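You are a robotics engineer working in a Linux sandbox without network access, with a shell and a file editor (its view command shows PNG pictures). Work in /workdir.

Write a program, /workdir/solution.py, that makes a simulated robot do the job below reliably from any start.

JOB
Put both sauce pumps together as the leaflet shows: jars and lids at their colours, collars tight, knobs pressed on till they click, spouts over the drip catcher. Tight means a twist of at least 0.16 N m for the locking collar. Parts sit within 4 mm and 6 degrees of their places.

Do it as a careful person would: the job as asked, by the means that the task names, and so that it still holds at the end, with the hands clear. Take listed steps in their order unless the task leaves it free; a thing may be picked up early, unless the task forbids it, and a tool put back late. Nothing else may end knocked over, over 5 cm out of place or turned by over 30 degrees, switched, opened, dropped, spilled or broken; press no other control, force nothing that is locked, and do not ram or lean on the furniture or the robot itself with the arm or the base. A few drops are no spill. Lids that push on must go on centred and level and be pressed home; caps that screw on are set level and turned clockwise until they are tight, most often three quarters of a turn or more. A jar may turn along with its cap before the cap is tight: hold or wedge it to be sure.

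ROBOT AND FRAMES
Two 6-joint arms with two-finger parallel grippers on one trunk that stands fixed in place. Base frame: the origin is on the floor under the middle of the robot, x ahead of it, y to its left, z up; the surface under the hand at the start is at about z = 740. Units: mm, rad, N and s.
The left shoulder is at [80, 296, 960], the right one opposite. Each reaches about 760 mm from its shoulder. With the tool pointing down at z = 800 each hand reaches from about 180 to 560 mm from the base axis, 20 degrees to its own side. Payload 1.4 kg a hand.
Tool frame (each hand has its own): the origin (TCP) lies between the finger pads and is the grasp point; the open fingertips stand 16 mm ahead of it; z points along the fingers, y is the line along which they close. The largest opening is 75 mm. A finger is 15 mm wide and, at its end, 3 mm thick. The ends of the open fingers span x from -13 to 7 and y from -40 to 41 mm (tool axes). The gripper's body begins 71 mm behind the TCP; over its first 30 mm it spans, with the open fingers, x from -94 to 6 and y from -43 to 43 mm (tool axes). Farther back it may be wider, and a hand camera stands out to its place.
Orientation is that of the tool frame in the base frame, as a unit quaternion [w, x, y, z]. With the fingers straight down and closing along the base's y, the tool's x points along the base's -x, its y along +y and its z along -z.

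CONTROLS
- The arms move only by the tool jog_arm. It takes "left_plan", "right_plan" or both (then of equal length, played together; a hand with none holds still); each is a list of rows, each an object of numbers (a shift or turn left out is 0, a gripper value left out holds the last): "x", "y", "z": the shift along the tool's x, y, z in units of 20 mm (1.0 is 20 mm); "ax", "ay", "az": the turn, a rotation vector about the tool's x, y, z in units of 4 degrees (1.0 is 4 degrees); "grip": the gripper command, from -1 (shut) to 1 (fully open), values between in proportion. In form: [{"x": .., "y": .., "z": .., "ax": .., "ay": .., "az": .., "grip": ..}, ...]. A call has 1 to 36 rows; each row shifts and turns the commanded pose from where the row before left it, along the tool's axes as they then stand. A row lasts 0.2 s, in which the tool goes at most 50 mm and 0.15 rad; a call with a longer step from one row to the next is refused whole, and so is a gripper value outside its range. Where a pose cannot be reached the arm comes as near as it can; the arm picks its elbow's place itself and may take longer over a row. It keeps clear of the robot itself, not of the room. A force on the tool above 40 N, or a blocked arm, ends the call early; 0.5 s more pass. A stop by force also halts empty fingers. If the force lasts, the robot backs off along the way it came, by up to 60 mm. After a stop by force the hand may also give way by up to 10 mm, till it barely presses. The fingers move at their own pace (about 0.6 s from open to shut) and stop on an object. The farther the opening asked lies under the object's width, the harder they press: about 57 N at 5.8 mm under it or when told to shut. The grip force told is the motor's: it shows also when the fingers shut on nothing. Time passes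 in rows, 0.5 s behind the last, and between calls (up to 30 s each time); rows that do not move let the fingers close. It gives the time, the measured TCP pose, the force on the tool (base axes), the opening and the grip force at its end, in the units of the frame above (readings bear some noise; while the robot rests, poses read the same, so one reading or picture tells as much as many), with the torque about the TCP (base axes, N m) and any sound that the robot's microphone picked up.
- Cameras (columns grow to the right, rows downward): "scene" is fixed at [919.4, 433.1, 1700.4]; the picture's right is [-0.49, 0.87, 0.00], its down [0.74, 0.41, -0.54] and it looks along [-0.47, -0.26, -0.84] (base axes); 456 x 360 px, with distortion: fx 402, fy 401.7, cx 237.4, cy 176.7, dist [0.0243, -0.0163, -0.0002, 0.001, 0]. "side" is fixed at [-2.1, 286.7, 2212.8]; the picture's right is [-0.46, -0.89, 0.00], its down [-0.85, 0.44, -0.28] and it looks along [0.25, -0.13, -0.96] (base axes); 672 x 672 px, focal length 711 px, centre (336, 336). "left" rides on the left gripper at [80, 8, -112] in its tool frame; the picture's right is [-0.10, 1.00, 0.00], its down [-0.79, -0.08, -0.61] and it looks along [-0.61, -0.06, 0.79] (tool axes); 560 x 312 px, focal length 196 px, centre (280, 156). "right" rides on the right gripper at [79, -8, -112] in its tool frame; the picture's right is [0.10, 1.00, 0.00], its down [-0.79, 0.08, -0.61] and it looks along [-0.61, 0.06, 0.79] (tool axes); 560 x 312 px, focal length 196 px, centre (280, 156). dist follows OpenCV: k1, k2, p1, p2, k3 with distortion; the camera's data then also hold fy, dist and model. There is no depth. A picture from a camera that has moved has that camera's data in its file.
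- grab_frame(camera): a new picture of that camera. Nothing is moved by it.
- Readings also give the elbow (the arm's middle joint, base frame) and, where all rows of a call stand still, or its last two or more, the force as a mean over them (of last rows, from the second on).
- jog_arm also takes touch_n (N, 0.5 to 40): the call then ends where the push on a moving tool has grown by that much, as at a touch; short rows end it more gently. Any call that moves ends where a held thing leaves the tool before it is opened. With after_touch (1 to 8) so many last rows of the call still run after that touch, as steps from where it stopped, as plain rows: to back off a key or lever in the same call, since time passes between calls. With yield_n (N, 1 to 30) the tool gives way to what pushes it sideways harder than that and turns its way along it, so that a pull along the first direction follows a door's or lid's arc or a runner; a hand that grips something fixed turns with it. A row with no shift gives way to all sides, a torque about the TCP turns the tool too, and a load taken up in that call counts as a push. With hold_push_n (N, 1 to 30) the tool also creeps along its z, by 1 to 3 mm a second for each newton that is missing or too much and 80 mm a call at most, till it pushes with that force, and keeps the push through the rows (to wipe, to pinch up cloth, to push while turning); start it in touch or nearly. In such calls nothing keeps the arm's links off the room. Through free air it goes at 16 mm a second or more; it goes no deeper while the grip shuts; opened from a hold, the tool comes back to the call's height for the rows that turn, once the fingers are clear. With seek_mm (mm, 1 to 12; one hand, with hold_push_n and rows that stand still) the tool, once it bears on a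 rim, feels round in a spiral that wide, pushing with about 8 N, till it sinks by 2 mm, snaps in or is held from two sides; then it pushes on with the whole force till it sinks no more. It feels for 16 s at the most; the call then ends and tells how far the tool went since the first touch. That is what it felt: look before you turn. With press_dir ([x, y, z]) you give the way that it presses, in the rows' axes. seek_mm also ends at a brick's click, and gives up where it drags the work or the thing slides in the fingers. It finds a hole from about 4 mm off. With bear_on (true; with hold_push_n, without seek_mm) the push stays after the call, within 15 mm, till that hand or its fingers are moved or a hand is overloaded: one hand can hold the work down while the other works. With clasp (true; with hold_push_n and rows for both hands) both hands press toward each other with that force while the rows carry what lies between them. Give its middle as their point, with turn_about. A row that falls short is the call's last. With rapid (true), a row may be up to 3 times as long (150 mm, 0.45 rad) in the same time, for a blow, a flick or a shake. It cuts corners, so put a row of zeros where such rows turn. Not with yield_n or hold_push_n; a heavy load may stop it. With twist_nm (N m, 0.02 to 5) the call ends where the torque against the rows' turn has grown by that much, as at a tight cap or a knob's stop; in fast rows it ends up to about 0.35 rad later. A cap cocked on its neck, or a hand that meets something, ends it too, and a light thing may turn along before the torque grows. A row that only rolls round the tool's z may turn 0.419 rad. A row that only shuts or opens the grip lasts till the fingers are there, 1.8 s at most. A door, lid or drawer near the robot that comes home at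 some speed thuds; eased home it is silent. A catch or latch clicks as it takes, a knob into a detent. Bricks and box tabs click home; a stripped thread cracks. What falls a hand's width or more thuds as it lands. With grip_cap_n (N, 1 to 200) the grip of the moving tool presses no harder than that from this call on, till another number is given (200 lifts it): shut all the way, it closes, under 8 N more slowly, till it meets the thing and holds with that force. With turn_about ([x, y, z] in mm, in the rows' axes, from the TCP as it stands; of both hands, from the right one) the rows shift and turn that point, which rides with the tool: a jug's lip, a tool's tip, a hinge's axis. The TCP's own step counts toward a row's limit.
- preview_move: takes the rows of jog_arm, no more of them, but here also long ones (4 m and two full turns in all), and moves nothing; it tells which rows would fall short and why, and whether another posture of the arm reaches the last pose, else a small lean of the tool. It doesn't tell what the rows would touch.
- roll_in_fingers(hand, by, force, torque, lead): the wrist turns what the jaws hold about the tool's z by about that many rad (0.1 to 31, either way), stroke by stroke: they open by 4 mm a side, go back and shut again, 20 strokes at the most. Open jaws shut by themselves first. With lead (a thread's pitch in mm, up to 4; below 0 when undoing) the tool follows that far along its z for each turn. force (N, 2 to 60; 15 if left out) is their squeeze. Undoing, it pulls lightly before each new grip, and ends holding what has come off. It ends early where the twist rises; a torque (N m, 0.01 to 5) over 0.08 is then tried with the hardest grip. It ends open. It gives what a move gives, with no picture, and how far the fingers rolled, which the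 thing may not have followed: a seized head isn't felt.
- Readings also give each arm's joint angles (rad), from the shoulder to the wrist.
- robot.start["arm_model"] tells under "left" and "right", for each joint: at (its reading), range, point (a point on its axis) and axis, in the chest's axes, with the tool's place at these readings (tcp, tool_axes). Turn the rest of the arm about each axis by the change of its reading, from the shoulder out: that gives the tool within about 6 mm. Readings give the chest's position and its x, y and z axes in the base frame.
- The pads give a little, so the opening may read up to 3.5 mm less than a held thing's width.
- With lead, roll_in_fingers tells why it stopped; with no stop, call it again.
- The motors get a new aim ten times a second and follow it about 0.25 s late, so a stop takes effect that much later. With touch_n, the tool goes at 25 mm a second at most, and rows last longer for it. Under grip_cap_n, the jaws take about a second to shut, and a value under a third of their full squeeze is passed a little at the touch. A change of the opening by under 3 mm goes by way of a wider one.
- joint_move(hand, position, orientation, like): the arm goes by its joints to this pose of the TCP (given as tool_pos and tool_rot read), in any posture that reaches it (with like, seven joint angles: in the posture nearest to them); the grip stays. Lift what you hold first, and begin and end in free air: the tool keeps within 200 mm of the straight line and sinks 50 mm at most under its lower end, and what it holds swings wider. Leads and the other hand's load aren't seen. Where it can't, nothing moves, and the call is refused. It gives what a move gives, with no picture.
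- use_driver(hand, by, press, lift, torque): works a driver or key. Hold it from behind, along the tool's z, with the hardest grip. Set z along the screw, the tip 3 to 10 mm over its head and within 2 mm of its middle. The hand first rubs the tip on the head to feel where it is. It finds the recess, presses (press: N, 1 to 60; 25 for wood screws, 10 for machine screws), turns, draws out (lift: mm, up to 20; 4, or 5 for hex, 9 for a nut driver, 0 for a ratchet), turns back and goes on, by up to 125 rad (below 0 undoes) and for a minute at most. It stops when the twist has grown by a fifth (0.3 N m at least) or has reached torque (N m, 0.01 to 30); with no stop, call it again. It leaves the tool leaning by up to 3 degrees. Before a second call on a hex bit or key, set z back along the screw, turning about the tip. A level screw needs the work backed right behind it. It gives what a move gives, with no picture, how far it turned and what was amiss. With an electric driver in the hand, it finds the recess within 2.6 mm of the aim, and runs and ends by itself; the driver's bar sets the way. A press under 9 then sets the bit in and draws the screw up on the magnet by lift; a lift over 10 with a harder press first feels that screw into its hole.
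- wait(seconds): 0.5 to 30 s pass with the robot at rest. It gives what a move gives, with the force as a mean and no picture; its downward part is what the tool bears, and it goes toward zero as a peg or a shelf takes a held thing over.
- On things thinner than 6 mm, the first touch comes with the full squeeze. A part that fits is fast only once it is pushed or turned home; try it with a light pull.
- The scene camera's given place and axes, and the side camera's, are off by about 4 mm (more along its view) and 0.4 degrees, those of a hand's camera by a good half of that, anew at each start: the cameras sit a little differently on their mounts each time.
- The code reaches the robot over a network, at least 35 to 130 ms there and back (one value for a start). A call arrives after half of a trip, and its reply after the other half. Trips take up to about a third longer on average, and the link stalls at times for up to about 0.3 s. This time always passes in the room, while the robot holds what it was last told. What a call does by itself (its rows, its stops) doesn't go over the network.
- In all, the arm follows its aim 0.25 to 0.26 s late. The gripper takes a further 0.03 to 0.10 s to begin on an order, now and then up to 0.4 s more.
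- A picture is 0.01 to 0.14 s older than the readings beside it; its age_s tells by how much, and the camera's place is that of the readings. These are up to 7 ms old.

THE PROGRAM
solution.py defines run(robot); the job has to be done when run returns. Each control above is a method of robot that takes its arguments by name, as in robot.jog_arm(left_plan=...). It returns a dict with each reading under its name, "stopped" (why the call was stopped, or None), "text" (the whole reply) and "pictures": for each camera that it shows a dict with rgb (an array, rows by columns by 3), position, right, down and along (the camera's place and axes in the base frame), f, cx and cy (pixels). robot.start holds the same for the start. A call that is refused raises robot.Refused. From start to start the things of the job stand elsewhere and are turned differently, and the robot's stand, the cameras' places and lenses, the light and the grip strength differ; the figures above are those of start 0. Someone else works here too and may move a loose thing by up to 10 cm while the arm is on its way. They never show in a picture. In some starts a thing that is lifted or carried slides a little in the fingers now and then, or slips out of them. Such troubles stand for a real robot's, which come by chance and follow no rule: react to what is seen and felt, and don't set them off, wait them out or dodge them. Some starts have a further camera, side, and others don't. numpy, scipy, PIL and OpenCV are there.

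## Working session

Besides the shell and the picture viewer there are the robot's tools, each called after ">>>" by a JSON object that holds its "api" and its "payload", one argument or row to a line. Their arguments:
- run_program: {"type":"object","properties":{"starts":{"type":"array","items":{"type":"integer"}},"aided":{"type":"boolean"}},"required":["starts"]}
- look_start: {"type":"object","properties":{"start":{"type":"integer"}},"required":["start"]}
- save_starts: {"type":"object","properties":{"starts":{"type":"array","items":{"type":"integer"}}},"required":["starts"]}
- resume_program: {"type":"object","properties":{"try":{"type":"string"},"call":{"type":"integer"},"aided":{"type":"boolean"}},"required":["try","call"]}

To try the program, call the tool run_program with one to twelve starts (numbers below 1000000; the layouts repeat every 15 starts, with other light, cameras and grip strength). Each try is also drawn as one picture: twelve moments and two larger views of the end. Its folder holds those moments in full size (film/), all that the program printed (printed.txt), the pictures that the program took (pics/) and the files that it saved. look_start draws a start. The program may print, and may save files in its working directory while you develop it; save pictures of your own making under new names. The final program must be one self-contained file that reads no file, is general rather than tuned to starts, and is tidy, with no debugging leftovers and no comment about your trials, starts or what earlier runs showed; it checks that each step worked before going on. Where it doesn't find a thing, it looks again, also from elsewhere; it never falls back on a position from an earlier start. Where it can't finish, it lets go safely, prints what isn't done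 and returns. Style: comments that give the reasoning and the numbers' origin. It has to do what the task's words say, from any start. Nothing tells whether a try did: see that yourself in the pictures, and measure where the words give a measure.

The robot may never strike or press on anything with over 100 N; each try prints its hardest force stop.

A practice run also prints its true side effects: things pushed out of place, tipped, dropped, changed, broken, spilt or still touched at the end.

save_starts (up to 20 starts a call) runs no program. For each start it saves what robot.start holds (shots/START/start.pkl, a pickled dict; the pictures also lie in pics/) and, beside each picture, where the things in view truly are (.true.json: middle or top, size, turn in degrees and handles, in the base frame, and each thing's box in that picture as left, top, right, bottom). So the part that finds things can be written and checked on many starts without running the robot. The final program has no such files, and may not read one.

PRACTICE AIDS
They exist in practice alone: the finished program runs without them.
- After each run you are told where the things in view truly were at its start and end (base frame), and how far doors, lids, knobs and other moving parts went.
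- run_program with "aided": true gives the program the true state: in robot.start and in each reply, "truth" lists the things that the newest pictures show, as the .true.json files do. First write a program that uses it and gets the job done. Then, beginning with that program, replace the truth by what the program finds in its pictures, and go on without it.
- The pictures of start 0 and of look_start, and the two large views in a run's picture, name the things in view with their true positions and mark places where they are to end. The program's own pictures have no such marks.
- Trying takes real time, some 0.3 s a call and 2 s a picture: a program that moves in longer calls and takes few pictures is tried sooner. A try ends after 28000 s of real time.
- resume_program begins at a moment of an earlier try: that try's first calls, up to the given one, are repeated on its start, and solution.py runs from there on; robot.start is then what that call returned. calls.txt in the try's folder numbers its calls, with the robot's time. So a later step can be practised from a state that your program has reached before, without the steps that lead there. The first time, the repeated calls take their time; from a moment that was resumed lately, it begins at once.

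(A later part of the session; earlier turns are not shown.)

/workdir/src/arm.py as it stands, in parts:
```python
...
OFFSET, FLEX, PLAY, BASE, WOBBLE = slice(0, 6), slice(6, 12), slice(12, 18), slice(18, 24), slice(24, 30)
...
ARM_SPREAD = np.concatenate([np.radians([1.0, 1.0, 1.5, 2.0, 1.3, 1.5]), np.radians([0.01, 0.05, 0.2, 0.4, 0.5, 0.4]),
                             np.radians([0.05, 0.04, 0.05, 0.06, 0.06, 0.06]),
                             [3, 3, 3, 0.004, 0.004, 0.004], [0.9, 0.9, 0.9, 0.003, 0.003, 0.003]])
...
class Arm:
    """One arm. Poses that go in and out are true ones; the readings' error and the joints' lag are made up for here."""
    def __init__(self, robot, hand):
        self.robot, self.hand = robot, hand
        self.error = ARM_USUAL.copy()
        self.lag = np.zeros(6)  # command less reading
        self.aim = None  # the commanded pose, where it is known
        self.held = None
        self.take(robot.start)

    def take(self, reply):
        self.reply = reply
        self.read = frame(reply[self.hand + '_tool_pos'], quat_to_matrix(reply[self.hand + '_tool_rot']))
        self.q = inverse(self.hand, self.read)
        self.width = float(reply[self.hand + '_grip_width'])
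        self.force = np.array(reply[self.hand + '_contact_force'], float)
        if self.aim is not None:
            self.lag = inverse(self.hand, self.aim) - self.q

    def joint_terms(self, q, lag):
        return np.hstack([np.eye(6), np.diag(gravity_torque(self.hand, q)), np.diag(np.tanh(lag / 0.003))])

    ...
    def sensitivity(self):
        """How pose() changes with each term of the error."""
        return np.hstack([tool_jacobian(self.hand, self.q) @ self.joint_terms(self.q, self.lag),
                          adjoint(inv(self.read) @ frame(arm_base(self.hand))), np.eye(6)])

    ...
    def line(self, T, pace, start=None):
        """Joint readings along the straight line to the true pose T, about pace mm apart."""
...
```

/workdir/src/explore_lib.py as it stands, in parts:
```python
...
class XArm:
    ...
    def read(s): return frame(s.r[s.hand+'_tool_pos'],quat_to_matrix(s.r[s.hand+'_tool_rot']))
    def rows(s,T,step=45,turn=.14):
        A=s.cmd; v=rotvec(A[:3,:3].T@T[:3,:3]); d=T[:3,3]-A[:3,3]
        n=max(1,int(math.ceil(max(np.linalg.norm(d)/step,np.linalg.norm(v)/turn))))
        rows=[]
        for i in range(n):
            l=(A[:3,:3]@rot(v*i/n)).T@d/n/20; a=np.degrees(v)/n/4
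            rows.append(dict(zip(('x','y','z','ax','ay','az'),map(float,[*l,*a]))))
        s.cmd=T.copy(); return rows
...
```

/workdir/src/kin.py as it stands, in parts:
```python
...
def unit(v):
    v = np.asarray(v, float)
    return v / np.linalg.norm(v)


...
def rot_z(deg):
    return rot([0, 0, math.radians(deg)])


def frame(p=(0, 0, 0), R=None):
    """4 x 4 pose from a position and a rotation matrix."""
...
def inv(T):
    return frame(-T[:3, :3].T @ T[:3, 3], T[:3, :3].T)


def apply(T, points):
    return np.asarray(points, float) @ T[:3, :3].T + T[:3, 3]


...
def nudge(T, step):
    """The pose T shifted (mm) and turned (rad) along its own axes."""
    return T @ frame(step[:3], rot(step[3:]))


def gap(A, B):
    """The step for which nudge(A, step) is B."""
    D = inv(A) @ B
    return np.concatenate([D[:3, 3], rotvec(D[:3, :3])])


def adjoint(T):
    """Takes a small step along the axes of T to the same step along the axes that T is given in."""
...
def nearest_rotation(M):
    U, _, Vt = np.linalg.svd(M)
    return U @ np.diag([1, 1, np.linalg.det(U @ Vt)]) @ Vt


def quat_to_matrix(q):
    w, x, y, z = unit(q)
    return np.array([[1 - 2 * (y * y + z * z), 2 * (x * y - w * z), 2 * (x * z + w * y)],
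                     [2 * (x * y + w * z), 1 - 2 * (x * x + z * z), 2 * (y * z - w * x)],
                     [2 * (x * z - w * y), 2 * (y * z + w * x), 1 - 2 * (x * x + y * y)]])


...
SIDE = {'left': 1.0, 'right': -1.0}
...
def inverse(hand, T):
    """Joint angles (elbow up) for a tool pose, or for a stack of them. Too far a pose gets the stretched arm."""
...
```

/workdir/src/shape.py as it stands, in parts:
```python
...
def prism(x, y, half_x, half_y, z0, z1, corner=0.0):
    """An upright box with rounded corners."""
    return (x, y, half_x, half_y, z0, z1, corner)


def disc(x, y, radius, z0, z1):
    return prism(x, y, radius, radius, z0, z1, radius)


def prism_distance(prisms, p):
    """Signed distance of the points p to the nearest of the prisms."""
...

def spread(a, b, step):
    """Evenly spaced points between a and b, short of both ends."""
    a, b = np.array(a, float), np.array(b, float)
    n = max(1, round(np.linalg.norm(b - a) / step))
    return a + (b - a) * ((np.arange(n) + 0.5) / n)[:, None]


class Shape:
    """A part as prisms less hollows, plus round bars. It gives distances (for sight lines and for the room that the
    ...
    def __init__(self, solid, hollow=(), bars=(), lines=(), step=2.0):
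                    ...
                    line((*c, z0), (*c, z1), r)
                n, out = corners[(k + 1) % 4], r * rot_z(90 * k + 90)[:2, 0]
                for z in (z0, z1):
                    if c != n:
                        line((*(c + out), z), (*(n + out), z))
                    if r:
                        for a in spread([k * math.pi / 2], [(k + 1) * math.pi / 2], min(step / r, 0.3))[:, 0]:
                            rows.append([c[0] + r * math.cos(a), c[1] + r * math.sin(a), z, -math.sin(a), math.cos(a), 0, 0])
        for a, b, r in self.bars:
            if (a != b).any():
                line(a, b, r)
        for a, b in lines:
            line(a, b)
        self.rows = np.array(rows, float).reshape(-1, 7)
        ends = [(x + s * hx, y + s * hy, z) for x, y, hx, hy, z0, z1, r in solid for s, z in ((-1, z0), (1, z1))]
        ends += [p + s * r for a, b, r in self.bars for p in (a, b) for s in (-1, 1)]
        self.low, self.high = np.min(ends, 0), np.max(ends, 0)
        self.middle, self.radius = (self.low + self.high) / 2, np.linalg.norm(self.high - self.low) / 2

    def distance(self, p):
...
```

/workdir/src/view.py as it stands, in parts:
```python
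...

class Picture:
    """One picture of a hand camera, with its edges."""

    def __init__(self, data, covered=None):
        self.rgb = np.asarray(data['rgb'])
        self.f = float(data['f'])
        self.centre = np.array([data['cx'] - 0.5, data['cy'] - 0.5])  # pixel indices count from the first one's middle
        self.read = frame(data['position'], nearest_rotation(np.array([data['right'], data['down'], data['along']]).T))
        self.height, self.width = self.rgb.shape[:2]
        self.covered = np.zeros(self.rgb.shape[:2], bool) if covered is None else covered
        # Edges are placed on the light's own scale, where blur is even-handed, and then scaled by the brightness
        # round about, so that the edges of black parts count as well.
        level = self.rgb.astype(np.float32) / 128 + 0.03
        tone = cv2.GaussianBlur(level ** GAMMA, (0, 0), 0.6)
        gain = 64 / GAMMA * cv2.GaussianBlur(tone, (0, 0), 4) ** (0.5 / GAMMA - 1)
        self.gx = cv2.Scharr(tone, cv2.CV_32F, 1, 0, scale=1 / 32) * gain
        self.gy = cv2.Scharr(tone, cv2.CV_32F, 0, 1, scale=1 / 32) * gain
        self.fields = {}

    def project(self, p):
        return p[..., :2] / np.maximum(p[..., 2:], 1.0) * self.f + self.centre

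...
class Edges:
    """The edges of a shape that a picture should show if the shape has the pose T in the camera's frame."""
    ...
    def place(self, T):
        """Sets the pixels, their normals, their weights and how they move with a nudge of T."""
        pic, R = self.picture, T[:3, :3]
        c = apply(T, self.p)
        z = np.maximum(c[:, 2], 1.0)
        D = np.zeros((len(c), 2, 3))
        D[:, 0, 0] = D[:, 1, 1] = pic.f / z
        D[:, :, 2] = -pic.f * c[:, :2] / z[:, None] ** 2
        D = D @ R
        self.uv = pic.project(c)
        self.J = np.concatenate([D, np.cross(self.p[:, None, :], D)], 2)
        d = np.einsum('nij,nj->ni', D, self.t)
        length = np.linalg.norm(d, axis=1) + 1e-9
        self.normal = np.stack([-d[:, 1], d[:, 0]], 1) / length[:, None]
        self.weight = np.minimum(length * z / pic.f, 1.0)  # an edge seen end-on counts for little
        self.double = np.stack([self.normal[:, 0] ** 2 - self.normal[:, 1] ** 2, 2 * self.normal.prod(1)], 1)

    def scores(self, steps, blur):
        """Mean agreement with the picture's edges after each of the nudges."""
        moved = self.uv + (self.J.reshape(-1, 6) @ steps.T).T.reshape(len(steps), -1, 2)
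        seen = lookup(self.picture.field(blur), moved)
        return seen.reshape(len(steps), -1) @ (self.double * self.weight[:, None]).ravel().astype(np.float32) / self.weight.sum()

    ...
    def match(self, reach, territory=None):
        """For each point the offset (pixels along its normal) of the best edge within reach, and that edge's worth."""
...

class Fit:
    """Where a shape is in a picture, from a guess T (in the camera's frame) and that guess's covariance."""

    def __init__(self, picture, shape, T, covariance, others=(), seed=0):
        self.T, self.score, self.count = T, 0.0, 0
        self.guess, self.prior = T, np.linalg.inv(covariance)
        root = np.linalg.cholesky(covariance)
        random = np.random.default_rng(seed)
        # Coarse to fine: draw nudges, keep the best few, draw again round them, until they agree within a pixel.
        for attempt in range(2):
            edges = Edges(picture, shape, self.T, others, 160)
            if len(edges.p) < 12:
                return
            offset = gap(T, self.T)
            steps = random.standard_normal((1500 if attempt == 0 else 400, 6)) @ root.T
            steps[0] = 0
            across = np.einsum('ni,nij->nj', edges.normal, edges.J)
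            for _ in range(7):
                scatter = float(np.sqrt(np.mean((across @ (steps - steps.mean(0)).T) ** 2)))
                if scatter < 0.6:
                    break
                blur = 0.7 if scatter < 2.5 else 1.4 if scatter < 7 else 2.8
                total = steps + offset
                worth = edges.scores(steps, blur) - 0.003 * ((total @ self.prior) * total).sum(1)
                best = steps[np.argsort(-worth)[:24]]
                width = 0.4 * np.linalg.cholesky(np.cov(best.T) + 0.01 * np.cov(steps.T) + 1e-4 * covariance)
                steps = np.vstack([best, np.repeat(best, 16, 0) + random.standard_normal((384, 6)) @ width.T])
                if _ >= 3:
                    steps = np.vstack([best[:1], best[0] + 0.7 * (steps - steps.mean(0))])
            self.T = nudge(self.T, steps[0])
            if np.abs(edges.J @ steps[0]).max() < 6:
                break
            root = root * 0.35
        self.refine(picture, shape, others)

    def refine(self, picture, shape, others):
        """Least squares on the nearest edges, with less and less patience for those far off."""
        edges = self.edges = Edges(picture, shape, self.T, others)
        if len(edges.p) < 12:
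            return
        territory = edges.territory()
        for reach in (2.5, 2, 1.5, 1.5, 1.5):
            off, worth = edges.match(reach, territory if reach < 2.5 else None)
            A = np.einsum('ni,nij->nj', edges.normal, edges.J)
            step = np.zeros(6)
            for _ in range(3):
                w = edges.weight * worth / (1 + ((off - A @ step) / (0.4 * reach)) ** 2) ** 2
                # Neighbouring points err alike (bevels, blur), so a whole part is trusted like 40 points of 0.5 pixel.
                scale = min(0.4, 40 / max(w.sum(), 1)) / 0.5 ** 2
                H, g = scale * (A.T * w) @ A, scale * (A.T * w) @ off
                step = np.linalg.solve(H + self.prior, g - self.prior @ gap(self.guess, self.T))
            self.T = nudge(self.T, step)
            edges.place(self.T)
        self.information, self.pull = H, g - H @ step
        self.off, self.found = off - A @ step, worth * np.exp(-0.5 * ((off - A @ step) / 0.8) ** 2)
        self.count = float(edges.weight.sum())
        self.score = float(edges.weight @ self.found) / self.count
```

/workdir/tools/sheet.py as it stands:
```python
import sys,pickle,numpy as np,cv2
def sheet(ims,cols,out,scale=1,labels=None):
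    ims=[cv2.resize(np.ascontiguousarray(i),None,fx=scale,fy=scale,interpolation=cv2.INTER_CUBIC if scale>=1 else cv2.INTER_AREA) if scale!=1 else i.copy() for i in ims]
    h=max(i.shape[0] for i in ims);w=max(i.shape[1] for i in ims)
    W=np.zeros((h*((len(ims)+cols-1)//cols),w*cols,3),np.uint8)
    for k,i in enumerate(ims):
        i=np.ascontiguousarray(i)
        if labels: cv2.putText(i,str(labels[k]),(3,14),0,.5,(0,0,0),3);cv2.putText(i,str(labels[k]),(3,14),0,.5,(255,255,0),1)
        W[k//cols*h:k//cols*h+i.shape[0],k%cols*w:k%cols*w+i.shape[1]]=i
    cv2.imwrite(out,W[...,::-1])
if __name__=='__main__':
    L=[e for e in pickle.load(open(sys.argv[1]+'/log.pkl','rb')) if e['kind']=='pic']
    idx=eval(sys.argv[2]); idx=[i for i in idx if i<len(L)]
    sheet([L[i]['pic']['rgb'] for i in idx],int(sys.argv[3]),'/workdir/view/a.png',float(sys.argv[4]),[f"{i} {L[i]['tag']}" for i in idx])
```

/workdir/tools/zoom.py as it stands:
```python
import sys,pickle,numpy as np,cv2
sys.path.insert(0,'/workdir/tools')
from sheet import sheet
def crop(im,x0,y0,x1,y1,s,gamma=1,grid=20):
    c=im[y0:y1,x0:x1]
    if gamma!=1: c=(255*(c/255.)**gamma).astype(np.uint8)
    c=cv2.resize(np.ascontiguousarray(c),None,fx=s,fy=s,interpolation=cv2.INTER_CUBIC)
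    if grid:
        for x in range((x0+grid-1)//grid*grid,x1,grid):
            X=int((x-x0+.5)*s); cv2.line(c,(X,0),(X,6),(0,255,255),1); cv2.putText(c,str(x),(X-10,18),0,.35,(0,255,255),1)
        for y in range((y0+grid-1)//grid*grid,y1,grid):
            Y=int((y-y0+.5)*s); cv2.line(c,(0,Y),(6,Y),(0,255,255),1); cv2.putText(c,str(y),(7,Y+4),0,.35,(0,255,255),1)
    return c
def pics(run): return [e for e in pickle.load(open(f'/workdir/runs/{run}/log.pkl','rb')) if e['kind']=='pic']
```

```bash
cd /workdir; cat > src/filter.py <<'E'


# ---------------------------------------------------------------- keeping track of what is uncertain

class Node:
    """A pose that is refined by nudges along its own axes."""

    def __init__(self, T):
        self.T = T

    def correct(self, step):
        self.T = nudge(self.T, step)


ORIGIN = Node(np.eye(4))


def variances(mm, deg):
    """Covariance of a nudge from its spreads; each is one number or three."""
    return np.diag(np.concatenate([np.ones(3) * mm, np.ones(3) * np.radians(deg)]) ** 2 + 1e-10)


class Filter:
    """One Kalman filter over the arms' errors, the cameras' mounts, the pictures' poses and the things' poses. As it
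    knows how their errors go together, a look at the work makes the hand's place against that work exact, even
    though neither is known well in the room. An error is written as terms: pairs of a member and a matrix."""

    def __init__(self):
        self.index, self.P = {}, np.zeros((0, 0))

    def matrix(self, terms, size=6):
        J = np.zeros((size, len(self.P)))
        for member, D in terms:
            if member in self.index:
                J[:, self.index[member]] += D
        return J

    def put(self, member, terms, noise):
        """From now on the member's error is that of the terms, plus fresh noise."""
        J = self.matrix(terms, len(noise))
        shared = J @ self.P
        own = shared @ J.T + noise
        if member not in self.index:
            self.index[member] = len(self.P) + np.arange(len(noise))
            self.P = np.pad(self.P, (0, len(noise)))
        at = self.index[member]
        self.P[at, :J.shape[1]], self.P[:J.shape[1], at] = shared, shared.T
        self.P[np.ix_(at, at)] = (own + own.T) / 2

    def loosen(self, member, noise):
        self.put(member, [(member, np.eye(len(noise)))], noise)

    def drop(self, member):
        keep = np.ones(len(self.P), bool)
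        keep[self.index.pop(member, [])] = False
        self.P = self.P[np.ix_(keep, keep)]
        self.index = {m: np.cumsum(keep)[at] - 1 for m, at in self.index.items()}

    def covariance(self, terms):
        J = self.matrix(terms)
        C = J @ self.P @ J.T
        return (C + C.T) / 2 + variances(0.01, 0.003)

    def relation(self, a, b):
        """The pose of node b in the frame of node a, and its covariance."""
        T = inv(a.T) @ b.T
        return T, self.covariance([(b, np.eye(6)), (a, -adjoint(inv(T)))])

    def observe(self, a, b, T, information, pull=np.zeros(6)):
        """Takes in that b has the pose T in the frame of a. It is done thrice over, as the first steps are large."""
        step = np.zeros(len(self.P))
        for _ in range(3):
            A, B = [nudge(n.T, step[self.index[n]]) if n in self.index else n.T for n in (a, b)]
            J = self.matrix([(b, np.eye(6)), (a, -adjoint(inv(B) @ A))])
            shared = self.P @ J.T
            gain = shared @ np.linalg.inv(np.eye(6) + information @ J @ shared)
            step = gain @ (information @ (gap(inv(A) @ B, T) + J @ step) + pull)
        self.P -= gain @ information @ shared.T
        self.P = (self.P + self.P.T) / 2
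        for member, at in self.index.items():
            member.correct(step[at])
E
python - <<'E'
s=open('/workdir/src/view.py').read()
a=s.index('class Fit:')
s=s[:a]+'''class Fit:
    """Where a shape is, from a guess T and that guess's covariance. A view is a picture, the pose of T's frame in
    that camera's frame, and the other shapes with their poses there."""

    def __init__(self, views, shape, T, covariance, draws=1500):
        self.views, self.shape = views, shape
        self.T, self.score, self.count = T, 0.0, 0.0
        self.guess, self.prior = T, np.linalg.inv(covariance)
        self.search(covariance, draws)
        self.refine()

    def sight(self, most):
        edges = [Edges(picture, self.shape, C @ self.T, others, most) for picture, C, others in self.views]
        return [(e, view[1]) for e, view in zip(edges, self.views) if len(e.p) >= 12]

    def search(self, covariance, draws):
        """Coarse to fine: draw nudges, keep the best few, draw again round them, until they agree within a pixel."""
        root = np.linalg.cholesky(covariance)
        random = np.random.default_rng(0)
        for _ in range(2):
            edges = [e for e, _ in self.sight(160 if len(self.views) == 1 else 90)]
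            if not edges:
                return
            offset = gap(self.guess, self.T)
            steps = random.standard_normal((draws, 6)) @ root.T
            steps[0] = 0
            across = np.vstack([e.across for e in edges])
            for round_ in range(7):
                scatter = math.sqrt(np.mean((across @ np.cov(steps.T) * across).sum(1)))
                if scatter < 0.6:
                    break
                blur = 0.7 if scatter < 2.5 else 1.4 if scatter < 7 else 2.8
                total = steps + offset
                worth = agreement(edges, steps, blur) - 0.003 * ((total @ self.prior) * total).sum(1)
                best = steps[np.argsort(-worth)[:24]]
                width = 0.4 * np.linalg.cholesky(np.cov(best.T) + 0.01 * np.cov(steps.T) + 1e-4 * covariance)
                steps = np.vstack([best, np.repeat(best, 16, 0) + random.standard_normal((384, 6)) @ width.T])
                if round_ >= 3:
                    steps = np.vstack([best[:1], best[0] + 0.7 * (steps - steps.mean(0))])
            self.T = nudge(self.T, steps[0])
            if np.abs(across @ steps[0]).max() < 6:
                return
            root, draws = root * 0.35, 400

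    def refine(self):
        """Least squares on the nearest edges, with less and less patience for those far off."""
        self.seen = self.sight(500 if len(self.views) == 1 else 250)
        if not self.seen:
            return
        territory = [e.territory() for e, _ in self.seen]
        for reach in (2.5, 2, 1.5, 1.5, 1.5):
            off, worth = np.hstack([e.match(reach, t if reach < 2.5 else None) for (e, _), t in zip(self.seen, territory)])
            A, weight = np.vstack([e.across for e, _ in self.seen]), np.hstack([e.weight for e, _ in self.seen])
            step = np.zeros(6)
            for _ in range(3):
                w = weight * worth / (1 + ((off - A @ step) / (0.4 * reach)) ** 2) ** 2
                # Neighbouring points err alike (bevels, blur), so a whole part is trusted like 40 points of 0.5 pixel.
                scale = min(0.4, 40 * len(self.seen) / max(w.sum(), 1)) / 0.5 ** 2
                H, g = scale * (A.T * w) @ A, scale * (A.T * w) @ off
                step = np.linalg.solve(H + self.prior, g - self.prior @ gap(self.guess, self.T))
            self.T = nudge(self.T, step)
            for e, C in self.seen:
                e.place(C @ self.T)
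        self.information, self.pull = H, g - H @ step
        self.found = worth * np.exp(-0.5 * ((off - A @ step) / 0.8) ** 2)
        self.count = float(weight.sum())
        self.score = float(weight @ self.found) / self.count
        self.surprise = math.sqrt(gap(self.guess, self.T) @ self.prior @ gap(self.guess, self.T))


def agreement(edges, steps, blur):
    """Mean agreement of several pictures' edges with the shape's after each of the nudges."""
    return sum(e.scores(steps, blur) for e in edges) / sum(e.weight.sum() for e in edges)
'''
s=s.replace('''        return seen.reshape(len(steps), -1) @ (self.double * self.weight[:, None]).ravel().astype(np.float32) / self.weight.sum()''','''        return seen.reshape(len(steps), -1) @ (self.double * self.weight[:, None]).ravel().astype(np.float32)''')
s=s.replace('"""Mean agreement with the picture\'s edges after each of the nudges."""\n        moved = self.uv + (self.J.reshape(-1, 6) @ steps.T).T.reshape(len(steps), -1, 2)','"""Summed agreement with the picture\'s edges after each of the nudges."""\n        moved = (np.float32(steps) @ np.float32(self.J.reshape(-1, 6).T)).reshape(len(steps), -1, 2) + np.float32(self.uv)')
s=s.replace('''        self.weight = np.minimum''','''        self.across = np.einsum('ni,nij->nj', self.normal, self.J)
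        self.weight = np.minimum''')
s=s.replace('class Picture:','class Picture(Node):').replace('''        self.height, self.width = self.rgb''','''        super().__init__(self.read)
        self.height, self.width = self.rgb''')
open('/workdir/src/view.py','w').write(s)
E
cat > src/hand.py <<'E'


# ---------------------------------------------------------------- the hand's own shape

# A finger in the tool's frame, traced in the hand camera's pictures: at each z its thickness and its far edge. Its
# near face is flat.
FINGER_Z = np.array([-57.0, -46, -36, -20, -4, 8, 14, 16])
FINGER_THICK = np.array([25.0, 23.3, 18.8, 11.8, 6.8, 5.0, 3.8, 3.2])
FINGER_FAR = np.array([-94.0, -92, -63, -39, -24, -16, -10.5, -8])
FINGER_NEAR, FINGER_TIP = 6.0, 16.0
# The rest as bars (two ends and a radius): motor and wrist, camera, camera stalk.
HAND_BARS = [((-44, 0, -105), (-44, 0, -180), 36), ((86, -8, -120), (86, 8, -120), 22), ((80, 0, -127), (0, 0, -127), 15)]
HAND_BODY = np.array([prism(-43, 0, 51, 46, -101, -58)])


def bar_distance(p, a, b, radius):
    a, b = np.asarray(a, float), np.asarray(b, float)
    t = np.clip((p - a) @ (b - a) / max((b - a) @ (b - a), 1e-9), 0, 1)
    return np.linalg.norm(p - a - t[:, None] * (b - a), axis=1) - radius


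def finger_distance(p, narrow, wide):
    """Distance of points (tool axes) from the room that the fingers sweep between two openings."""
    x, y, z = p[:, 0], np.abs(p[:, 1]), p[:, 2]
    sides = np.stack([np.maximum(x - FINGER_NEAR, 0.7 * (np.interp(z, FINGER_Z, FINGER_FAR) - x)),
                      np.maximum(narrow / 2 - y, 0.92 * (y - wide / 2 - np.interp(z, FINGER_Z, FINGER_THICK))),
                      np.maximum(z - FINGER_TIP, -71 - z)])
    return np.linalg.norm(np.maximum(sides, 0), axis=0) + np.minimum(sides.max(0), 0)


def body_distance(p):
    """Distance of points (tool axes) from the hand behind the fingers."""
    return np.min([prism_distance(HAND_BODY, p)] + [bar_distance(p, *bar) for bar in HAND_BARS], 0)


def finger_lines(opening):
    """The three edges of each finger that the camera sees: near outer, near inner and far inner."""
    near, inner = np.full(8, FINGER_NEAR), np.full(8, opening / 2 + 0.8)
    return np.array([[np.stack([x, side * y, FINGER_Z], 1) for x, y in
                      ((near, inner + FINGER_THICK - 1.6), (near, inner), (FINGER_FAR, inner))] for side in (-1, 1)])


def hand_mask(picture, mount, opening):
    """The pixels that the hand itself covers."""
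    mask = np.zeros((picture.height, picture.width), np.uint8)
    for finger in finger_lines(opening):
        uv = picture.project(apply(inv(mount), finger))
        for k in range(7):
            cv2.fillConvexPoly(mask, cv2.convexHull(np.rint(uv[:, k:k + 2].reshape(-1, 2) * 8).astype(np.int32)), 1, shift=3)
    rack = picture.project(apply(inv(mount), [(6, -62, -55), (6, 62, -55), (25, 62, -90), (25, -62, -90)]))
    cv2.fillConvexPoly(mask, cv2.convexHull(np.rint(rack).astype(np.int32)), 1)
    return cv2.dilate(mask, np.ones((5, 5), np.uint8)) > 0


class Fingers:
    """The fingers' outline as a shape to fit: it tells where the camera truly sits on the hand."""

    def __init__(self, opening):
        # The edges that stand out against the room, as traced: (z, outer y beyond the pad) and (z, far x).
        outer = [(14, 3.0), (8, 4.2), (-4, 6.05), (-20, 11), (-36, 18), (-48, 23), (-57, 24.2)]
        far = [(13, -10.5), (6, -17), (-4, -23.9), (-16, -31.2), (-28, -39), (-40, -48)]
        pieces = []
        for s in (-1, 1):
            lines = [[(FINGER_NEAR, s * (opening / 2 + y), z) for z, y in outer],
                     [(5.8, s * (opening / 2 + y), FINGER_TIP) for y in (1.3, 2.3)]]
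            if opening > 25:
                lines.append([(x, s * (opening / 2 + 0.78), z) for z, x in far])
            pieces += [(np.array(a), np.array(b)) for line in lines for a, b in zip(line, line[1:])]
        self.points = np.array([a + (b - a) * (k + 0.5) / 4 for a, b in pieces for k in range(4)])
        self.along = np.array([unit(b - a) for a, b in pieces for _ in range(4)])

    def outline(self, eye):
        return self.points, self.along

    def visible(self, points, eye):
        return np.ones(len(points), bool)
E
cat > tools/lib.py <<'E'
import sys,pickle,time,os;sys.path[:0]=['/workdir/tools']
from zoom import *
for _f in open('/workdir/src/ORDER').read().split(): exec(compile(open(f'/workdir/src/{_f}.py').read(),f'/workdir/src/{_f}.py','exec'))
np.set_printoptions(precision=2, suppress=True, linewidth=170)
def draw(pic,items,box=None,s=3,gamma=.8):
    box=box or (0,0,pic.width,pic.height)
    c=crop(pic.rgb,*box,s,gamma,grid=0)
    for e in items:
        if isinstance(e,Fit):
            k=0; E=[]
            for ed,_ in e.seen:
                if ed.picture is pic: E.append((ed.uv,e.found[k:k+len(ed.uv)]))
                k+=len(ed.uv)
        else: E=[(e.uv,np.ones(len(e.uv)))]
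        for uv,fo in E:
            for (u,v),w in zip(uv,fo):
                cv2.circle(c,(int((u-box[0]+.5)*s*4-2),int((v-box[1]+.5)*s*4-2)),2 if s<3 else 3,(0,0,255) if w>.3 else (255,0,255),-1,cv2.LINE_AA,2)
    return c
def read_pose(h,r): return frame(r[h+'_tool_pos'],quat_to_matrix(r[h+'_tool_rot']))
SURVEYS=['006_start0']+[f'007_start{s}' for s in (1,2,3,4,5,7,8,9,11,12,13,14)]
E
echo "kin filter shape view hand arm" > src/ORDER
OMP_NUM_THREADS=1 python - <<'E'
import sys;sys.path.insert(0,'/workdir/tools')
from lib import *
out=[]
for run in SURVEYS[:6]:
    L=pics(run)
    for e in L[:2]:
        h=e['hand']; pic=Picture(e['pic']); X=inv(read_pose(h,e['r']))@pic.read
        A=adjoint(inv(X)); C=adjoint(X)@variances([1.6,1.6,2.7],.15)@adjoint(X).T
        t=time.time(); f=Fit([(pic,np.eye(4),[])],Fingers(75),inv(X),C); 
        M=inv(f.T); res=[gap(X,M)*[1,1,1,57,57,57],round(f.score,2)]
        for k in ([3,5] if h=='left' else [11,13]):
            p2=Picture(L[k]['pic']); f2=Fit([(p2,np.eye(4),[])],Fingers(0),inv(X),C); res+=[gap(M,inv(f2.T))[:3],round(f2.score,2)]
        print(run,h,*res)
        if len(out)<4:
            for p,w in((pic,75),(p2,0)):
                m=hand_mask(p,M,w); c=p.rgb.copy(); c[m^(cv2.erode(m.astype(np.uint8),np.ones((3,3)))>0)]=(255,0,0); out.append(c)
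sheet(out,2,'/workdir/view/a.png',1.4)
E
```

```text
006_start0 left [ 0.9  -3.07 -5.19  0.03  0.01 -0.02] 0.81 [-0.22 -1.7   3.6 ] 0.52 [-0.18 -1.74  3.28] 0.6
006_start0 right [ 1.35  0.77  2.53  0.01  0.04 -0.05] 0.81 [-0.03 -1.37 -2.55] 0.59 [-0.04 -1.44 -2.36] 0.63
007_start1 left [-1.01 -0.08  6.21  0.03 -0.    0.09] 0.81 [-0.01 -1.29 -6.36] 0.54 [-0.   -1.18 -6.42] 0.61
007_start1 right [ 1.84 -2.79  3.86  0.05  0.04 -0.05] 0.82 [-0.13 -1.32 -4.5 ] 0.6 [-0.07 -1.39 -4.64] 0.62
007_start2 left [ 1.84 -1.19  2.14  0.01 -0.01 -0.14] 0.75 [ 0.11 -1.51 -2.22] 0.55 [ 0.1  -1.4  -2.66] 0.57
007_start2 right [-1.92 -1.01  2.65  0.08 -0.06 -0.04] 0.81 [-0.   -1.38 -2.88] 0.54 [-0.01 -1.46 -2.73] 0.56
007_start3 left [-3.25 -1.72 -0.13  0.04 -0.07  0.05] 0.76 [-0.03 -1.56 -0.69] 0.57 [-0.01 -1.44 -0.57] 0.58
007_start3 right [ 0.22  1.76 -0.48 -0.06  0.04  0.05] 0.67 [-0.22 -1.65  0.04] 0.51 [-0.15 -1.62 -0.29] 0.61
007_start4 left [-1.33 -0.04 -1.29  0.01 -0.03  0.07] 0.78 [ 0.08 -1.69  0.17] 0.6 [ 0.1  -1.63  0.14] 0.65
007_start4 right [-0.85 -1.13 -0.85  0.05 -0.02 -0.06] 0.77 [ 0.02 -1.55 -0.2 ] 0.57 [-0.   -1.54  0.01] 0.61
007_start5 left [ 2.14  0.03  1.84  0.02  0.03 -0.04] 0.77 [-0.   -1.36 -2.44] 0.56 [ 0.01 -1.32 -2.3 ] 0.62
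007_start5 right [-0.28 -1.95 -0.08  0.03  0.01  0.01] 0.71 [-0.13 -1.53 -0.44] 0.52 [-0.12 -1.54 -1.18] 0.6
```

View /workdir/view/a.png

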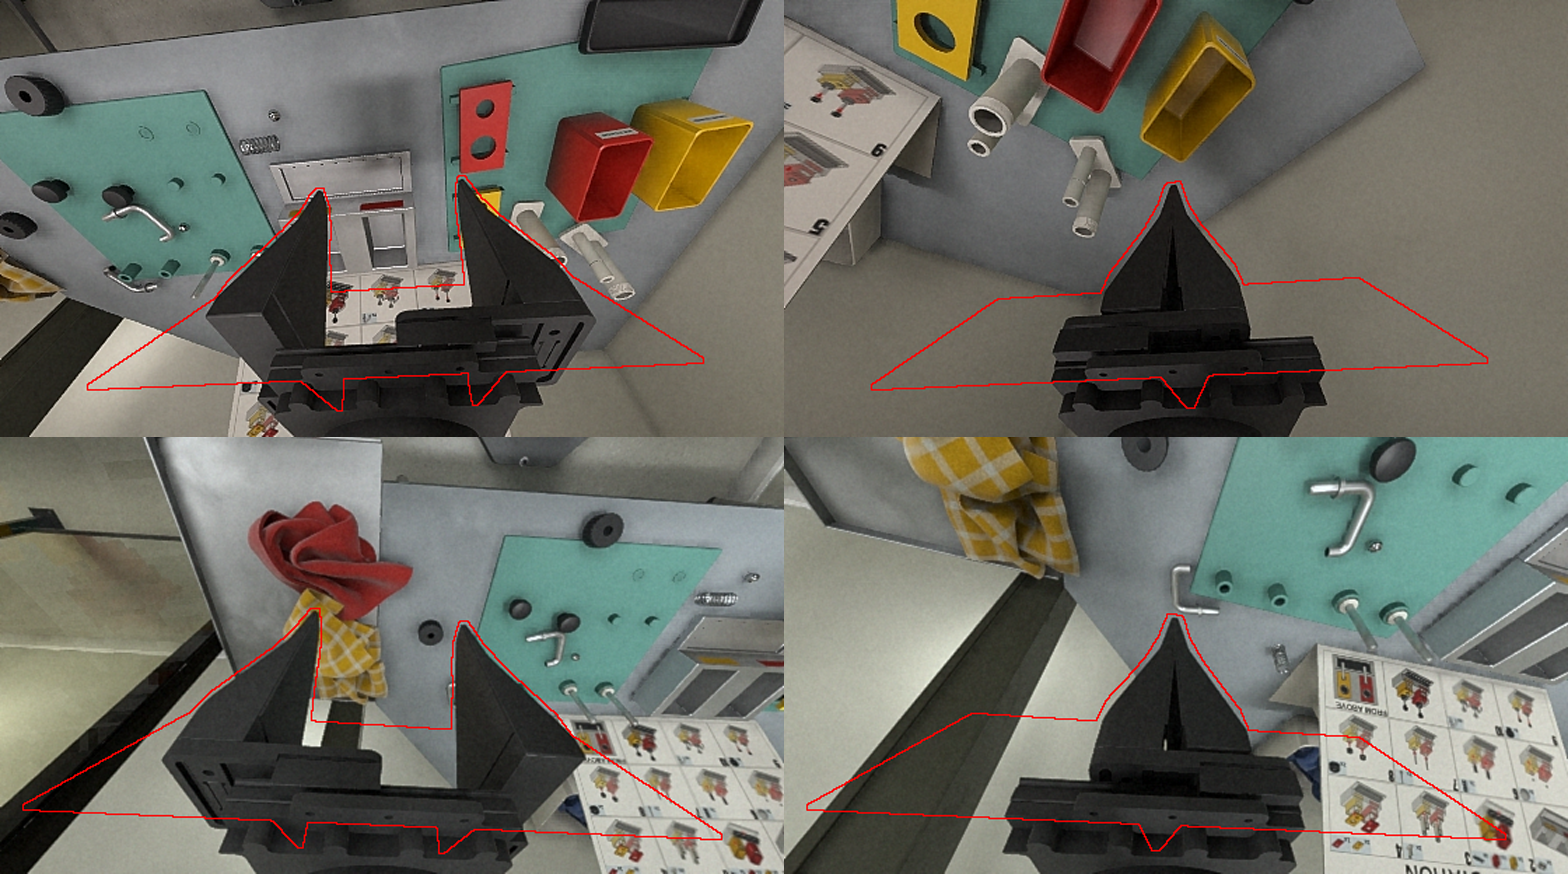

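```bash
cd /workdir; python - <<'E'
s=open('/workdir/src/hand.py').read()
s=s.replace('''    rack = picture.project(apply(inv(mount), [(6, -62, -55), (6, 62, -55), (25, 62, -90), (25, -62, -90)]))
    cv2.fillConvexPoly(mask, cv2.convexHull(np.rint(rack).astype(np.int32)), 1)
''','''    rack = picture.project(apply(inv(mount), [(6, -68, -58), (6, 68, -58)]))
    cv2.fillConvexPoly(mask, np.int32([*rack, *(rack[::-1] + [0, picture.height])]), 1)
''')
open('/workdir/src/hand.py','w').write(s)
s=open('/workdir/src/shape.py').read()
s=s.replace('''        for a, b, r in self.bars:
            t = np.clip((p - a) @ (b - a) / max((b - a) @ (b - a), 1e-9), 0, 1)
            d = np.minimum(d, np.linalg.norm(p - a - t[:, None] * (b - a), axis=1) - r)
        return d
''','''        for bar in self.bars:
            d = np.minimum(d, bar_distance(p, *bar))
        return d

    def surface(self, step):
        """Points all over its surface, about step apart: those of a grid that lie near, drawn on to it."""
        axes = [np.linspace(a - 0.1, b + 0.1, math.ceil((b - a) / step) + 1) for a, b in zip(self.low, self.high)]
        p = np.stack(np.meshgrid(*axes), -1).reshape(-1, 3)
        p = p[np.abs(self.distance(p)) < 0.6 * step]
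        slope = np.stack([self.distance(p + e) - self.distance(p - e) for e in 0.05 * np.eye(3)], 1)
        p = p - self.distance(p)[:, None] * slope / (np.linalg.norm(slope, axis=1, keepdims=True) + 1e-9)
        p = np.vstack([p, self.rows[self.rows[:, 6] == 0, :3]])
        return p[np.abs(self.distance(p)) < 0.5]
''')
s=s.replace('''def spread(a, b, step):''','''def bar_distance(p, a, b, radius):
    a, b = np.asarray(a, float), np.asarray(b, float)
    t = np.clip((p - a) @ (b - a) / max((b - a) @ (b - a), 1e-9), 0, 1)
    return np.linalg.norm(p - a - t[:, None] * (b - a), axis=1) - radius


def spread(a, b, step):''')
open('/workdir/src/shape.py','w').write(s)
s=open('/workdir/src/hand.py').read()
a=s.index('def bar_distance'); b=s.index('def finger_distance')
open('/workdir/src/hand.py','w').write(s[:a]+s[b:])
s=open('/workdir/src/arm.py').read()
s=s.replace('''        self.held = None
        self.take(robot.start)
''','''        self.held = None
        self.take(robot.start)
        self.given_mount = inv(self.read) @ camera_pose(robot.start['pictures'][hand])
        self.mount = Node(self.given_mount)  # where the camera truly sits on the hand
        self.last_q = self.q  # the posture for which the wobble was last known

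    def correct(self, step):
        self.error = self.error + step
''').replace('''        self.read = frame(reply[self.hand + '_tool_pos'], quat_to_matrix(reply[self.hand + '_tool_rot']))
        self.q = inverse(self.hand, self.read)
        self.width = float(reply[self.hand + '_grip_width'])
        self.force = np.array(reply[self.hand + '_contact_force'], float)
''','''        self.width = float(reply[self.hand + '_grip_width'])
        self.force = np.array(reply[self.hand + '_contact_force'], float)
        self.take_pose(frame(reply[self.hand + '_tool_pos'], quat_to_matrix(reply[self.hand + '_tool_rot'])))

    def take_pose(self, read):
        self.read, self.q = read, inverse(self.hand, read)
''')
open('/workdir/src/arm.py','w').write(s)
s=open('/workdir/src/view.py').read()
s=s.replace('''class Picture(Node):''','''def camera_pose(data):
    return frame(data['position'], nearest_rotation(np.array([data['right'], data['down'], data['along']]).T))


class Picture(Node):''').replace('''frame(data['position'], nearest_rotation(np.array([data['right'], data['down'], data['along']]).T))
        super''','''camera_pose(data)
        super''').replace("def __init__(self, data, covered=None):","def __init__(self, data):").replace("np.zeros(self.rgb.shape[:2], bool) if covered is None else covered","np.zeros(self.rgb.shape[:2], bool)")
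open('/workdir/src/view.py','w').write(s)
E
cat > src/parts.py <<'E'


# ---------------------------------------------------------------- the parts

# Sizes were measured in close pictures. Each part's frame has its origin under its middle, z up, y to the back.
TABLE, MAT = 740.0, 8.0
POCKET_X, POCKET_Y, POCKET_FLOOR = 50.2, 31.3, 10.0
TRAY_Y, TRAY_FLOOR = -61.0, 7.0
BARREL_Y, RISER_Y = 20.0, -28.0


def outline_of(corners):
    return list(zip(corners, corners[1:] + corners[:1]))


STAND = Shape([prism(0, 31.55, 95, 61.95, 0, 52), prism(0, -61.95, 95, 31.55, 0, 13)],
              [prism(s * POCKET_X, POCKET_Y, 28.5, 53.4, POCKET_FLOOR, 52) for s in (-1, 1)]
              + [prism(0, TRAY_Y, 82.5, 27.3, TRAY_FLOOR, 13)], step=3.1,
              lines=[line for s in (-1, 1) for line in outline_of(
                  [(s * x, -30.4, z) for x, z in ((20, 32.5), (80, 32.5), (80, 48), (20, 48))])])
JAR = Shape([prism(0, 0, 26.7, 51.7, 0, 85, 6.5)], [prism(0, 0, 24.3, 49.3, 3, 85, 5)], step=2.6)
LID = Shape([prism(0, 0, 28, 53, 0.5, 9)], [disc(0, BARREL_Y, 15.7, 0.5, 9), disc(0, RISER_Y, 10.1, 0.5, 9)], step=2.1)
BODY = Shape([prism(0, 0, 23, 48, 0, 7.3, 8), disc(0, BARREL_Y, 14.8, 7.3, 104), disc(0, RISER_Y, 9.5, 7.3, 92.3)],
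             [disc(0, BARREL_Y, 10.8, 10, 104), disc(0, RISER_Y, 5.8, 60, 92.3)], step=2.1)
CATCHER = Shape([prism(0, 0, 79.5, 24.6, 0, 18, 7)], [prism(0, 0, 77.5, 22.6, 2, 18, 6)], step=2.6)
PLUNGER = Shape([disc(0, 0, 10.4, 0, 16), disc(0, 0, 4.9, 16, 89)], step=2.1)
BALL = Shape([], bars=[((0, 0, 0), (0, 0, 0), 6.9)])
SPRING = Shape([disc(0, 0, 10.3, -22.5, 22.5)], step=1.6)
COLLAR = Shape([disc(0, 0, 19.8, 0, 18.5)], [disc(0, 0, 5.7, 15.5, 18.5)], step=1.6)
KNOB = Shape([disc(0, 0, 9, 0, 13.5), disc(0, 0, 15.2, 13.5, 22.3)], step=1.6)
SPOUT_PATH = ([(0, 0, 33.0)] + [(0, -13 + 13 * math.cos(a), 49 + 13 * math.sin(a)) for a in np.linspace(0, math.pi / 2, 5)]
              + [(0, -58 - 6 * math.sin(a), 55.3 + 6 * math.cos(a)) for a in np.linspace(0, math.pi / 2, 4)])
SPOUT = Shape([disc(0, 0, 5, 0, 24), disc(0, 0, 8.8, 24, 28), disc(0, 0, 5, 28, 33), disc(0, -64, 4.5, 43, 55)],
              bars=[(a, b, 5.0) for a, b in zip(SPOUT_PATH, SPOUT_PATH[1:])], step=1.6)
PLUNGER_HOLDERS = [(-120, 105), (-50, 105)]
SMALL_MAT = Shape([prism(0, 0, 150, 150, 0, MAT)] + [disc(x, y, 14, MAT, 19.4) for x, y in PLUNGER_HOLDERS]
                  + [disc(x, -40.5, 6.8, MAT, 19.6) for x in (-117.5, -57.5)]
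                  + [disc(x, 116.5, 9.2, MAT, 33.5) for x in (40.5, 112.2)],
                  [disc(x, 116.5, 5.7, 10, 33.5) for x in (40.5, 112.2)]
                  + [disc(x, y, 10.7, MAT, 19.4) for x, y in PLUNGER_HOLDERS], step=4.1)
LID_MAT = Shape([prism(0, 0, 150, 150, 0, MAT)]
                + [prism(108, y + s * 42.5, 36, 4, MAT, 19) for y in (-75, 68) for s in (-1, 1)], step=4.1)


class Kind:
    def __init__(self, name, shape, tint):
        self.name, self.shape, self.tint = name, shape, tint


KINDS = {k.name: k for k in [
    Kind('small mat', SMALL_MAT, 'green'), Kind('lid mat', LID_MAT, 'green'), Kind('stand', STAND, 'grey'),
    Kind('red jar', JAR, 'red'), Kind('yellow jar', JAR, 'yellow'), Kind('red lid', LID, 'red'), Kind('yellow lid', LID, 'yellow'),
    Kind('catcher', CATCHER, 'black'), Kind('body', BODY, 'grey'), Kind('plunger', PLUNGER, 'grey'), Kind('ball', BALL, 'grey'),
    Kind('spring', SPRING, 'grey'), Kind('collar', COLLAR, 'black'), Kind('knob', KNOB, 'black'), Kind('spout', SPOUT, 'grey')]}
E
cat > src/world.py <<'E'


# ---------------------------------------------------------------- where things are

class Thing(Node):
    """A part in the room. While it is held, its pose is kept in the frame of that hand's tool."""

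    def __init__(self, kind, T):
        super().__init__(T)
        self.kind, self.shape, self.name = kind, kind.shape, kind.name
        self.holder = None

    def pose(self):
        return self.T if self.holder is None else self.holder.pose() @ self.T


def own_axes(T, covariance):
    """A covariance given along the room's axes, along the axes of T."""
    A = adjoint(frame(R=T[:3, :3].T))
    return A @ covariance @ A.T


class World:
    """The arms, the things and the latest pictures, all tied together in one filter."""

    def __init__(self, robot):
        self.robot, self.filter = robot, Filter()
        self.arms = {hand: Arm(robot, hand) for hand in SIDE}
        self.things, self.pictures = [], []
        for arm in self.arms.values():
            self.filter.put(arm, [], np.diag(ARM_SPREAD ** 2))
            self.filter.put(arm.mount, [], variances([1.6, 1.6, 3.0], 0.15))
            self.fit_mount(arm, Picture(robot.start['pictures'][arm.hand]))

    def fit_mount(self, arm, picture):
        """The wide open fingers show where the camera sits."""
        fit = Fit([(picture, np.eye(4), [])], Fingers(arm.width), *self.filter.relation(arm.mount, ORIGIN))
        if fit.score > 0.55:
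            self.filter.observe(arm.mount, ORIGIN, fit.T, fit.information, fit.pull)

    def tool_error(self, arm):
        """The terms of the tool pose's error. The wobble is forgotten as the arm leaves the posture it was seen in."""
        kept = np.ones(len(ARM_SPREAD))
        kept[WOBBLE] = math.exp(-np.linalg.norm(arm.q - arm.last_q) / 0.8)
        arm.error, arm.last_q = arm.error * kept, arm.q
        self.filter.put(arm, [(arm, np.diag(kept))], np.diag((1 - kept ** 2) * ARM_SPREAD ** 2))
        return arm.sensitivity()

    def look(self, arm):
        picture = Picture(self.robot.grab_frame(camera=arm.hand)['pictures'][arm.hand])
        arm.take_pose(picture.read @ inv(arm.given_mount))
        error = adjoint(inv(arm.mount.T)) @ self.tool_error(arm)
        picture.T, picture.arm = arm.pose() @ arm.mount.T, arm
        picture.covered = hand_mask(picture, arm.mount.T, arm.width)
        self.filter.put(picture, [(arm, error), (arm.mount, np.eye(6))], variances(0.15, 0.03))
        self.pictures.append(picture)
        return picture

    def forget_pictures(self):
        while self.pictures:
            self.filter.drop(self.pictures.pop())

    def add(self, kind, T, covariance):
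        thing = Thing(kind, T)
        self.things.append(thing)
        self.filter.put(thing, [], covariance)
        return thing

    def remove(self, thing):
        self.things.remove(thing)
        self.filter.drop(thing)

    def in_camera(self, picture, thing):
        return inv(picture.arm.mount.T) @ thing.T if thing.holder is picture.arm else inv(picture.T) @ thing.pose()

    def in_the_way(self, picture, shape, T, but=None):
        """The shapes and poses of the things that may hide a shape at T, all in the picture's frame."""
        middle, others = apply(T, shape.middle), []
        for other in self.things:
            U = self.in_camera(picture, other)
            if other is not but and bar_distance(apply(U, [other.shape.middle]), (0, 0, 0), middle, other.shape.radius)[0] < shape.radius:
                others.append((other.shape, U))
        return others

    def fit(self, picture, thing):
        T, covariance = self.filter.relation(picture.arm.mount if thing.holder else picture, thing)
        return Fit([(picture, np.eye(4), self.in_the_way(picture, thing.shape, T, thing))], thing.shape, T, covariance)

    def accept(self, picture, thing, fit):
        self.filter.observe(picture.arm.mount if thing.holder else picture, thing, fit.T, fit.information, fit.pull)
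E
echo "kin filter shape view hand arm parts world" > src/ORDER
cat > tools/replay.py <<'E'
from lib import *
class Replay:
    """plays a survey log as a robot"""
    def __init__(s,run):
        s.L=pics(run); s.start=dict(s.L[0]['r'],pictures={e['hand']:e['pic'] for e in s.L[:2]})
        s.truth={}
        for e in s.L:
            for t in e['truth'] or []: s.truth[(t['name'],*t['centre'])]=t
        s.truth=list(s.truth.values())
    def grab_frame(s,camera): return {'pictures':{camera:s.e['pic']}}
    def look(s,W,k):
        s.e=e=s.L[k]; a=W.arms[e['hand']]; a.take(e['r']); a.lag=e['lag']; p=W.look(a); p.k=k; return p
NAMES={'pump stand':'stand','red sauce jar':'red jar','yellow sauce jar':'yellow jar','red jar lid':'red lid','yellow jar lid':'yellow lid','drip catcher':'catcher','pump body':'body','pump plunger':'plunger','valve ball':'ball','pump spring':'spring','pump spout':'spout'}
def kind_of(t): return NAMES.get(t['name']) or ('collar' if 'collar' in t['name'] else 'knob' if 'knob' in t['name'] else None)
E
cat > tools/reg0.py <<'E'
from replay import *
res={}
for run in SURVEYS:
    t0=time.time(); R=Replay(run); W=World(R)
    g=lambda n:[t for t in R.truth if n in t['name']]
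    for t in R.truth:
        k=kind_of(t)
        if k in('stand','red jar','yellow jar','red lid','yellow lid','catcher','body','plunger') and t['tilt']==0:
            W.add(KINDS[k],frame([*t['centre'][:2],t['foot_top_z'][0]],rot_z(t['yaw'])),variances(.4,[.1,.1,.4]))
    p=sorted(g('plunger'),key=lambda t:-t['centre'][1]); W.add(KINDS['small mat'],frame([*p[0]['centre'][:2],740],rot_z(p[0]['yaw']))@frame([120,-105,0]),variances([2,2,.2],[.05,.05,.4]))
    r=g('red jar lid')[0]; W.add(KINDS['lid mat'],frame([*r['centre'][:2],740],rot_z(r['yaw']))@frame([-108,75,0]),variances([3,3,.2],[.05,.05,.4]))
    sc=[]
    for k in [7,2,3,4,5,6,8,9,14,11,10,12,13,15,16,17]:
        p=R.look(W,k); s=[]
        for th in sorted(W.things,key=lambda t:(not 'lid' in t.name or 'mat' in t.name,-t.shape.radius)):
            f=W.fit(p,th)
            if f.count>40 and f.score>.42 and f.surprise<5: W.accept(p,th,f); s.append(f.score)
        sc.append(len(s))
    print(run,sc,round(time.time()-t0),flush=True)
    res[run]=dict(cams={p.k:p.T for p in W.pictures},things=[(t.name,t.T) for t in W.things],err={h:a.error for h,a in W.arms.items()})
pickle.dump(res,open('/workdir/view/reg.pkl','wb'))
E
OMP_NUM_THREADS=1 python tools/reg0.py
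```

```text
006_start0 [9, 7, 7, 8, 5, 5, 4, 8, 4, 10, 5, 9, 4, 2, 6, 3] 2
007_start1 [9, 7, 6, 7, 5, 6, 3, 10, 4, 9, 3, 10, 4, 3, 6, 4] 2
007_start2 [12, 6, 7, 5, 5, 7, 3, 11, 4, 10, 8, 9, 4, 2, 6, 3] 3
007_start3 [10, 6, 7, 6, 6, 6, 4, 9, 4, 10, 6, 9, 5, 3, 5, 4] 2
007_start4 [9, 9, 10, 7, 4, 6, 4, 7, 4, 9, 4, 11, 6, 4, 6, 4] 2
007_start5 [9, 7, 8, 5, 1, 5, 4, 6, 3, 6, 3, 9, 5, 4, 5, 4] 2
007_start7 [11, 8, 8, 6, 4, 6, 4, 7, 4, 11, 6, 10, 3, 2, 5, 4] 2
007_start8 [9, 7, 7, 5, 4, 7, 4, 9, 4, 9, 7, 9, 4, 3, 5, 4] 2
007_start9 [10, 9, 8, 5, 3, 8, 4, 9, 4, 9, 8, 9, 4, 2, 5, 3] 3
007_start11 [11, 5, 4, 6, 4, 5, 3, 9, 4, 7, 5, 11, 4, 2, 6, 2] 3
007_start12 [9, 9, 10, 9, 7, 7, 4, 10, 3, 10, 3, 10, 6, 3, 8, 4] 2
007_start13 [11, 8, 7, 3, 4, 7, 4, 9, 4, 11, 5, 9, 1, 2, 6, 3] 2
007_start14 [11, 8, 6, 4, 4, 7, 3, 7, 4, 11, 7, 11, 3, 2, 5, 4] 3
```

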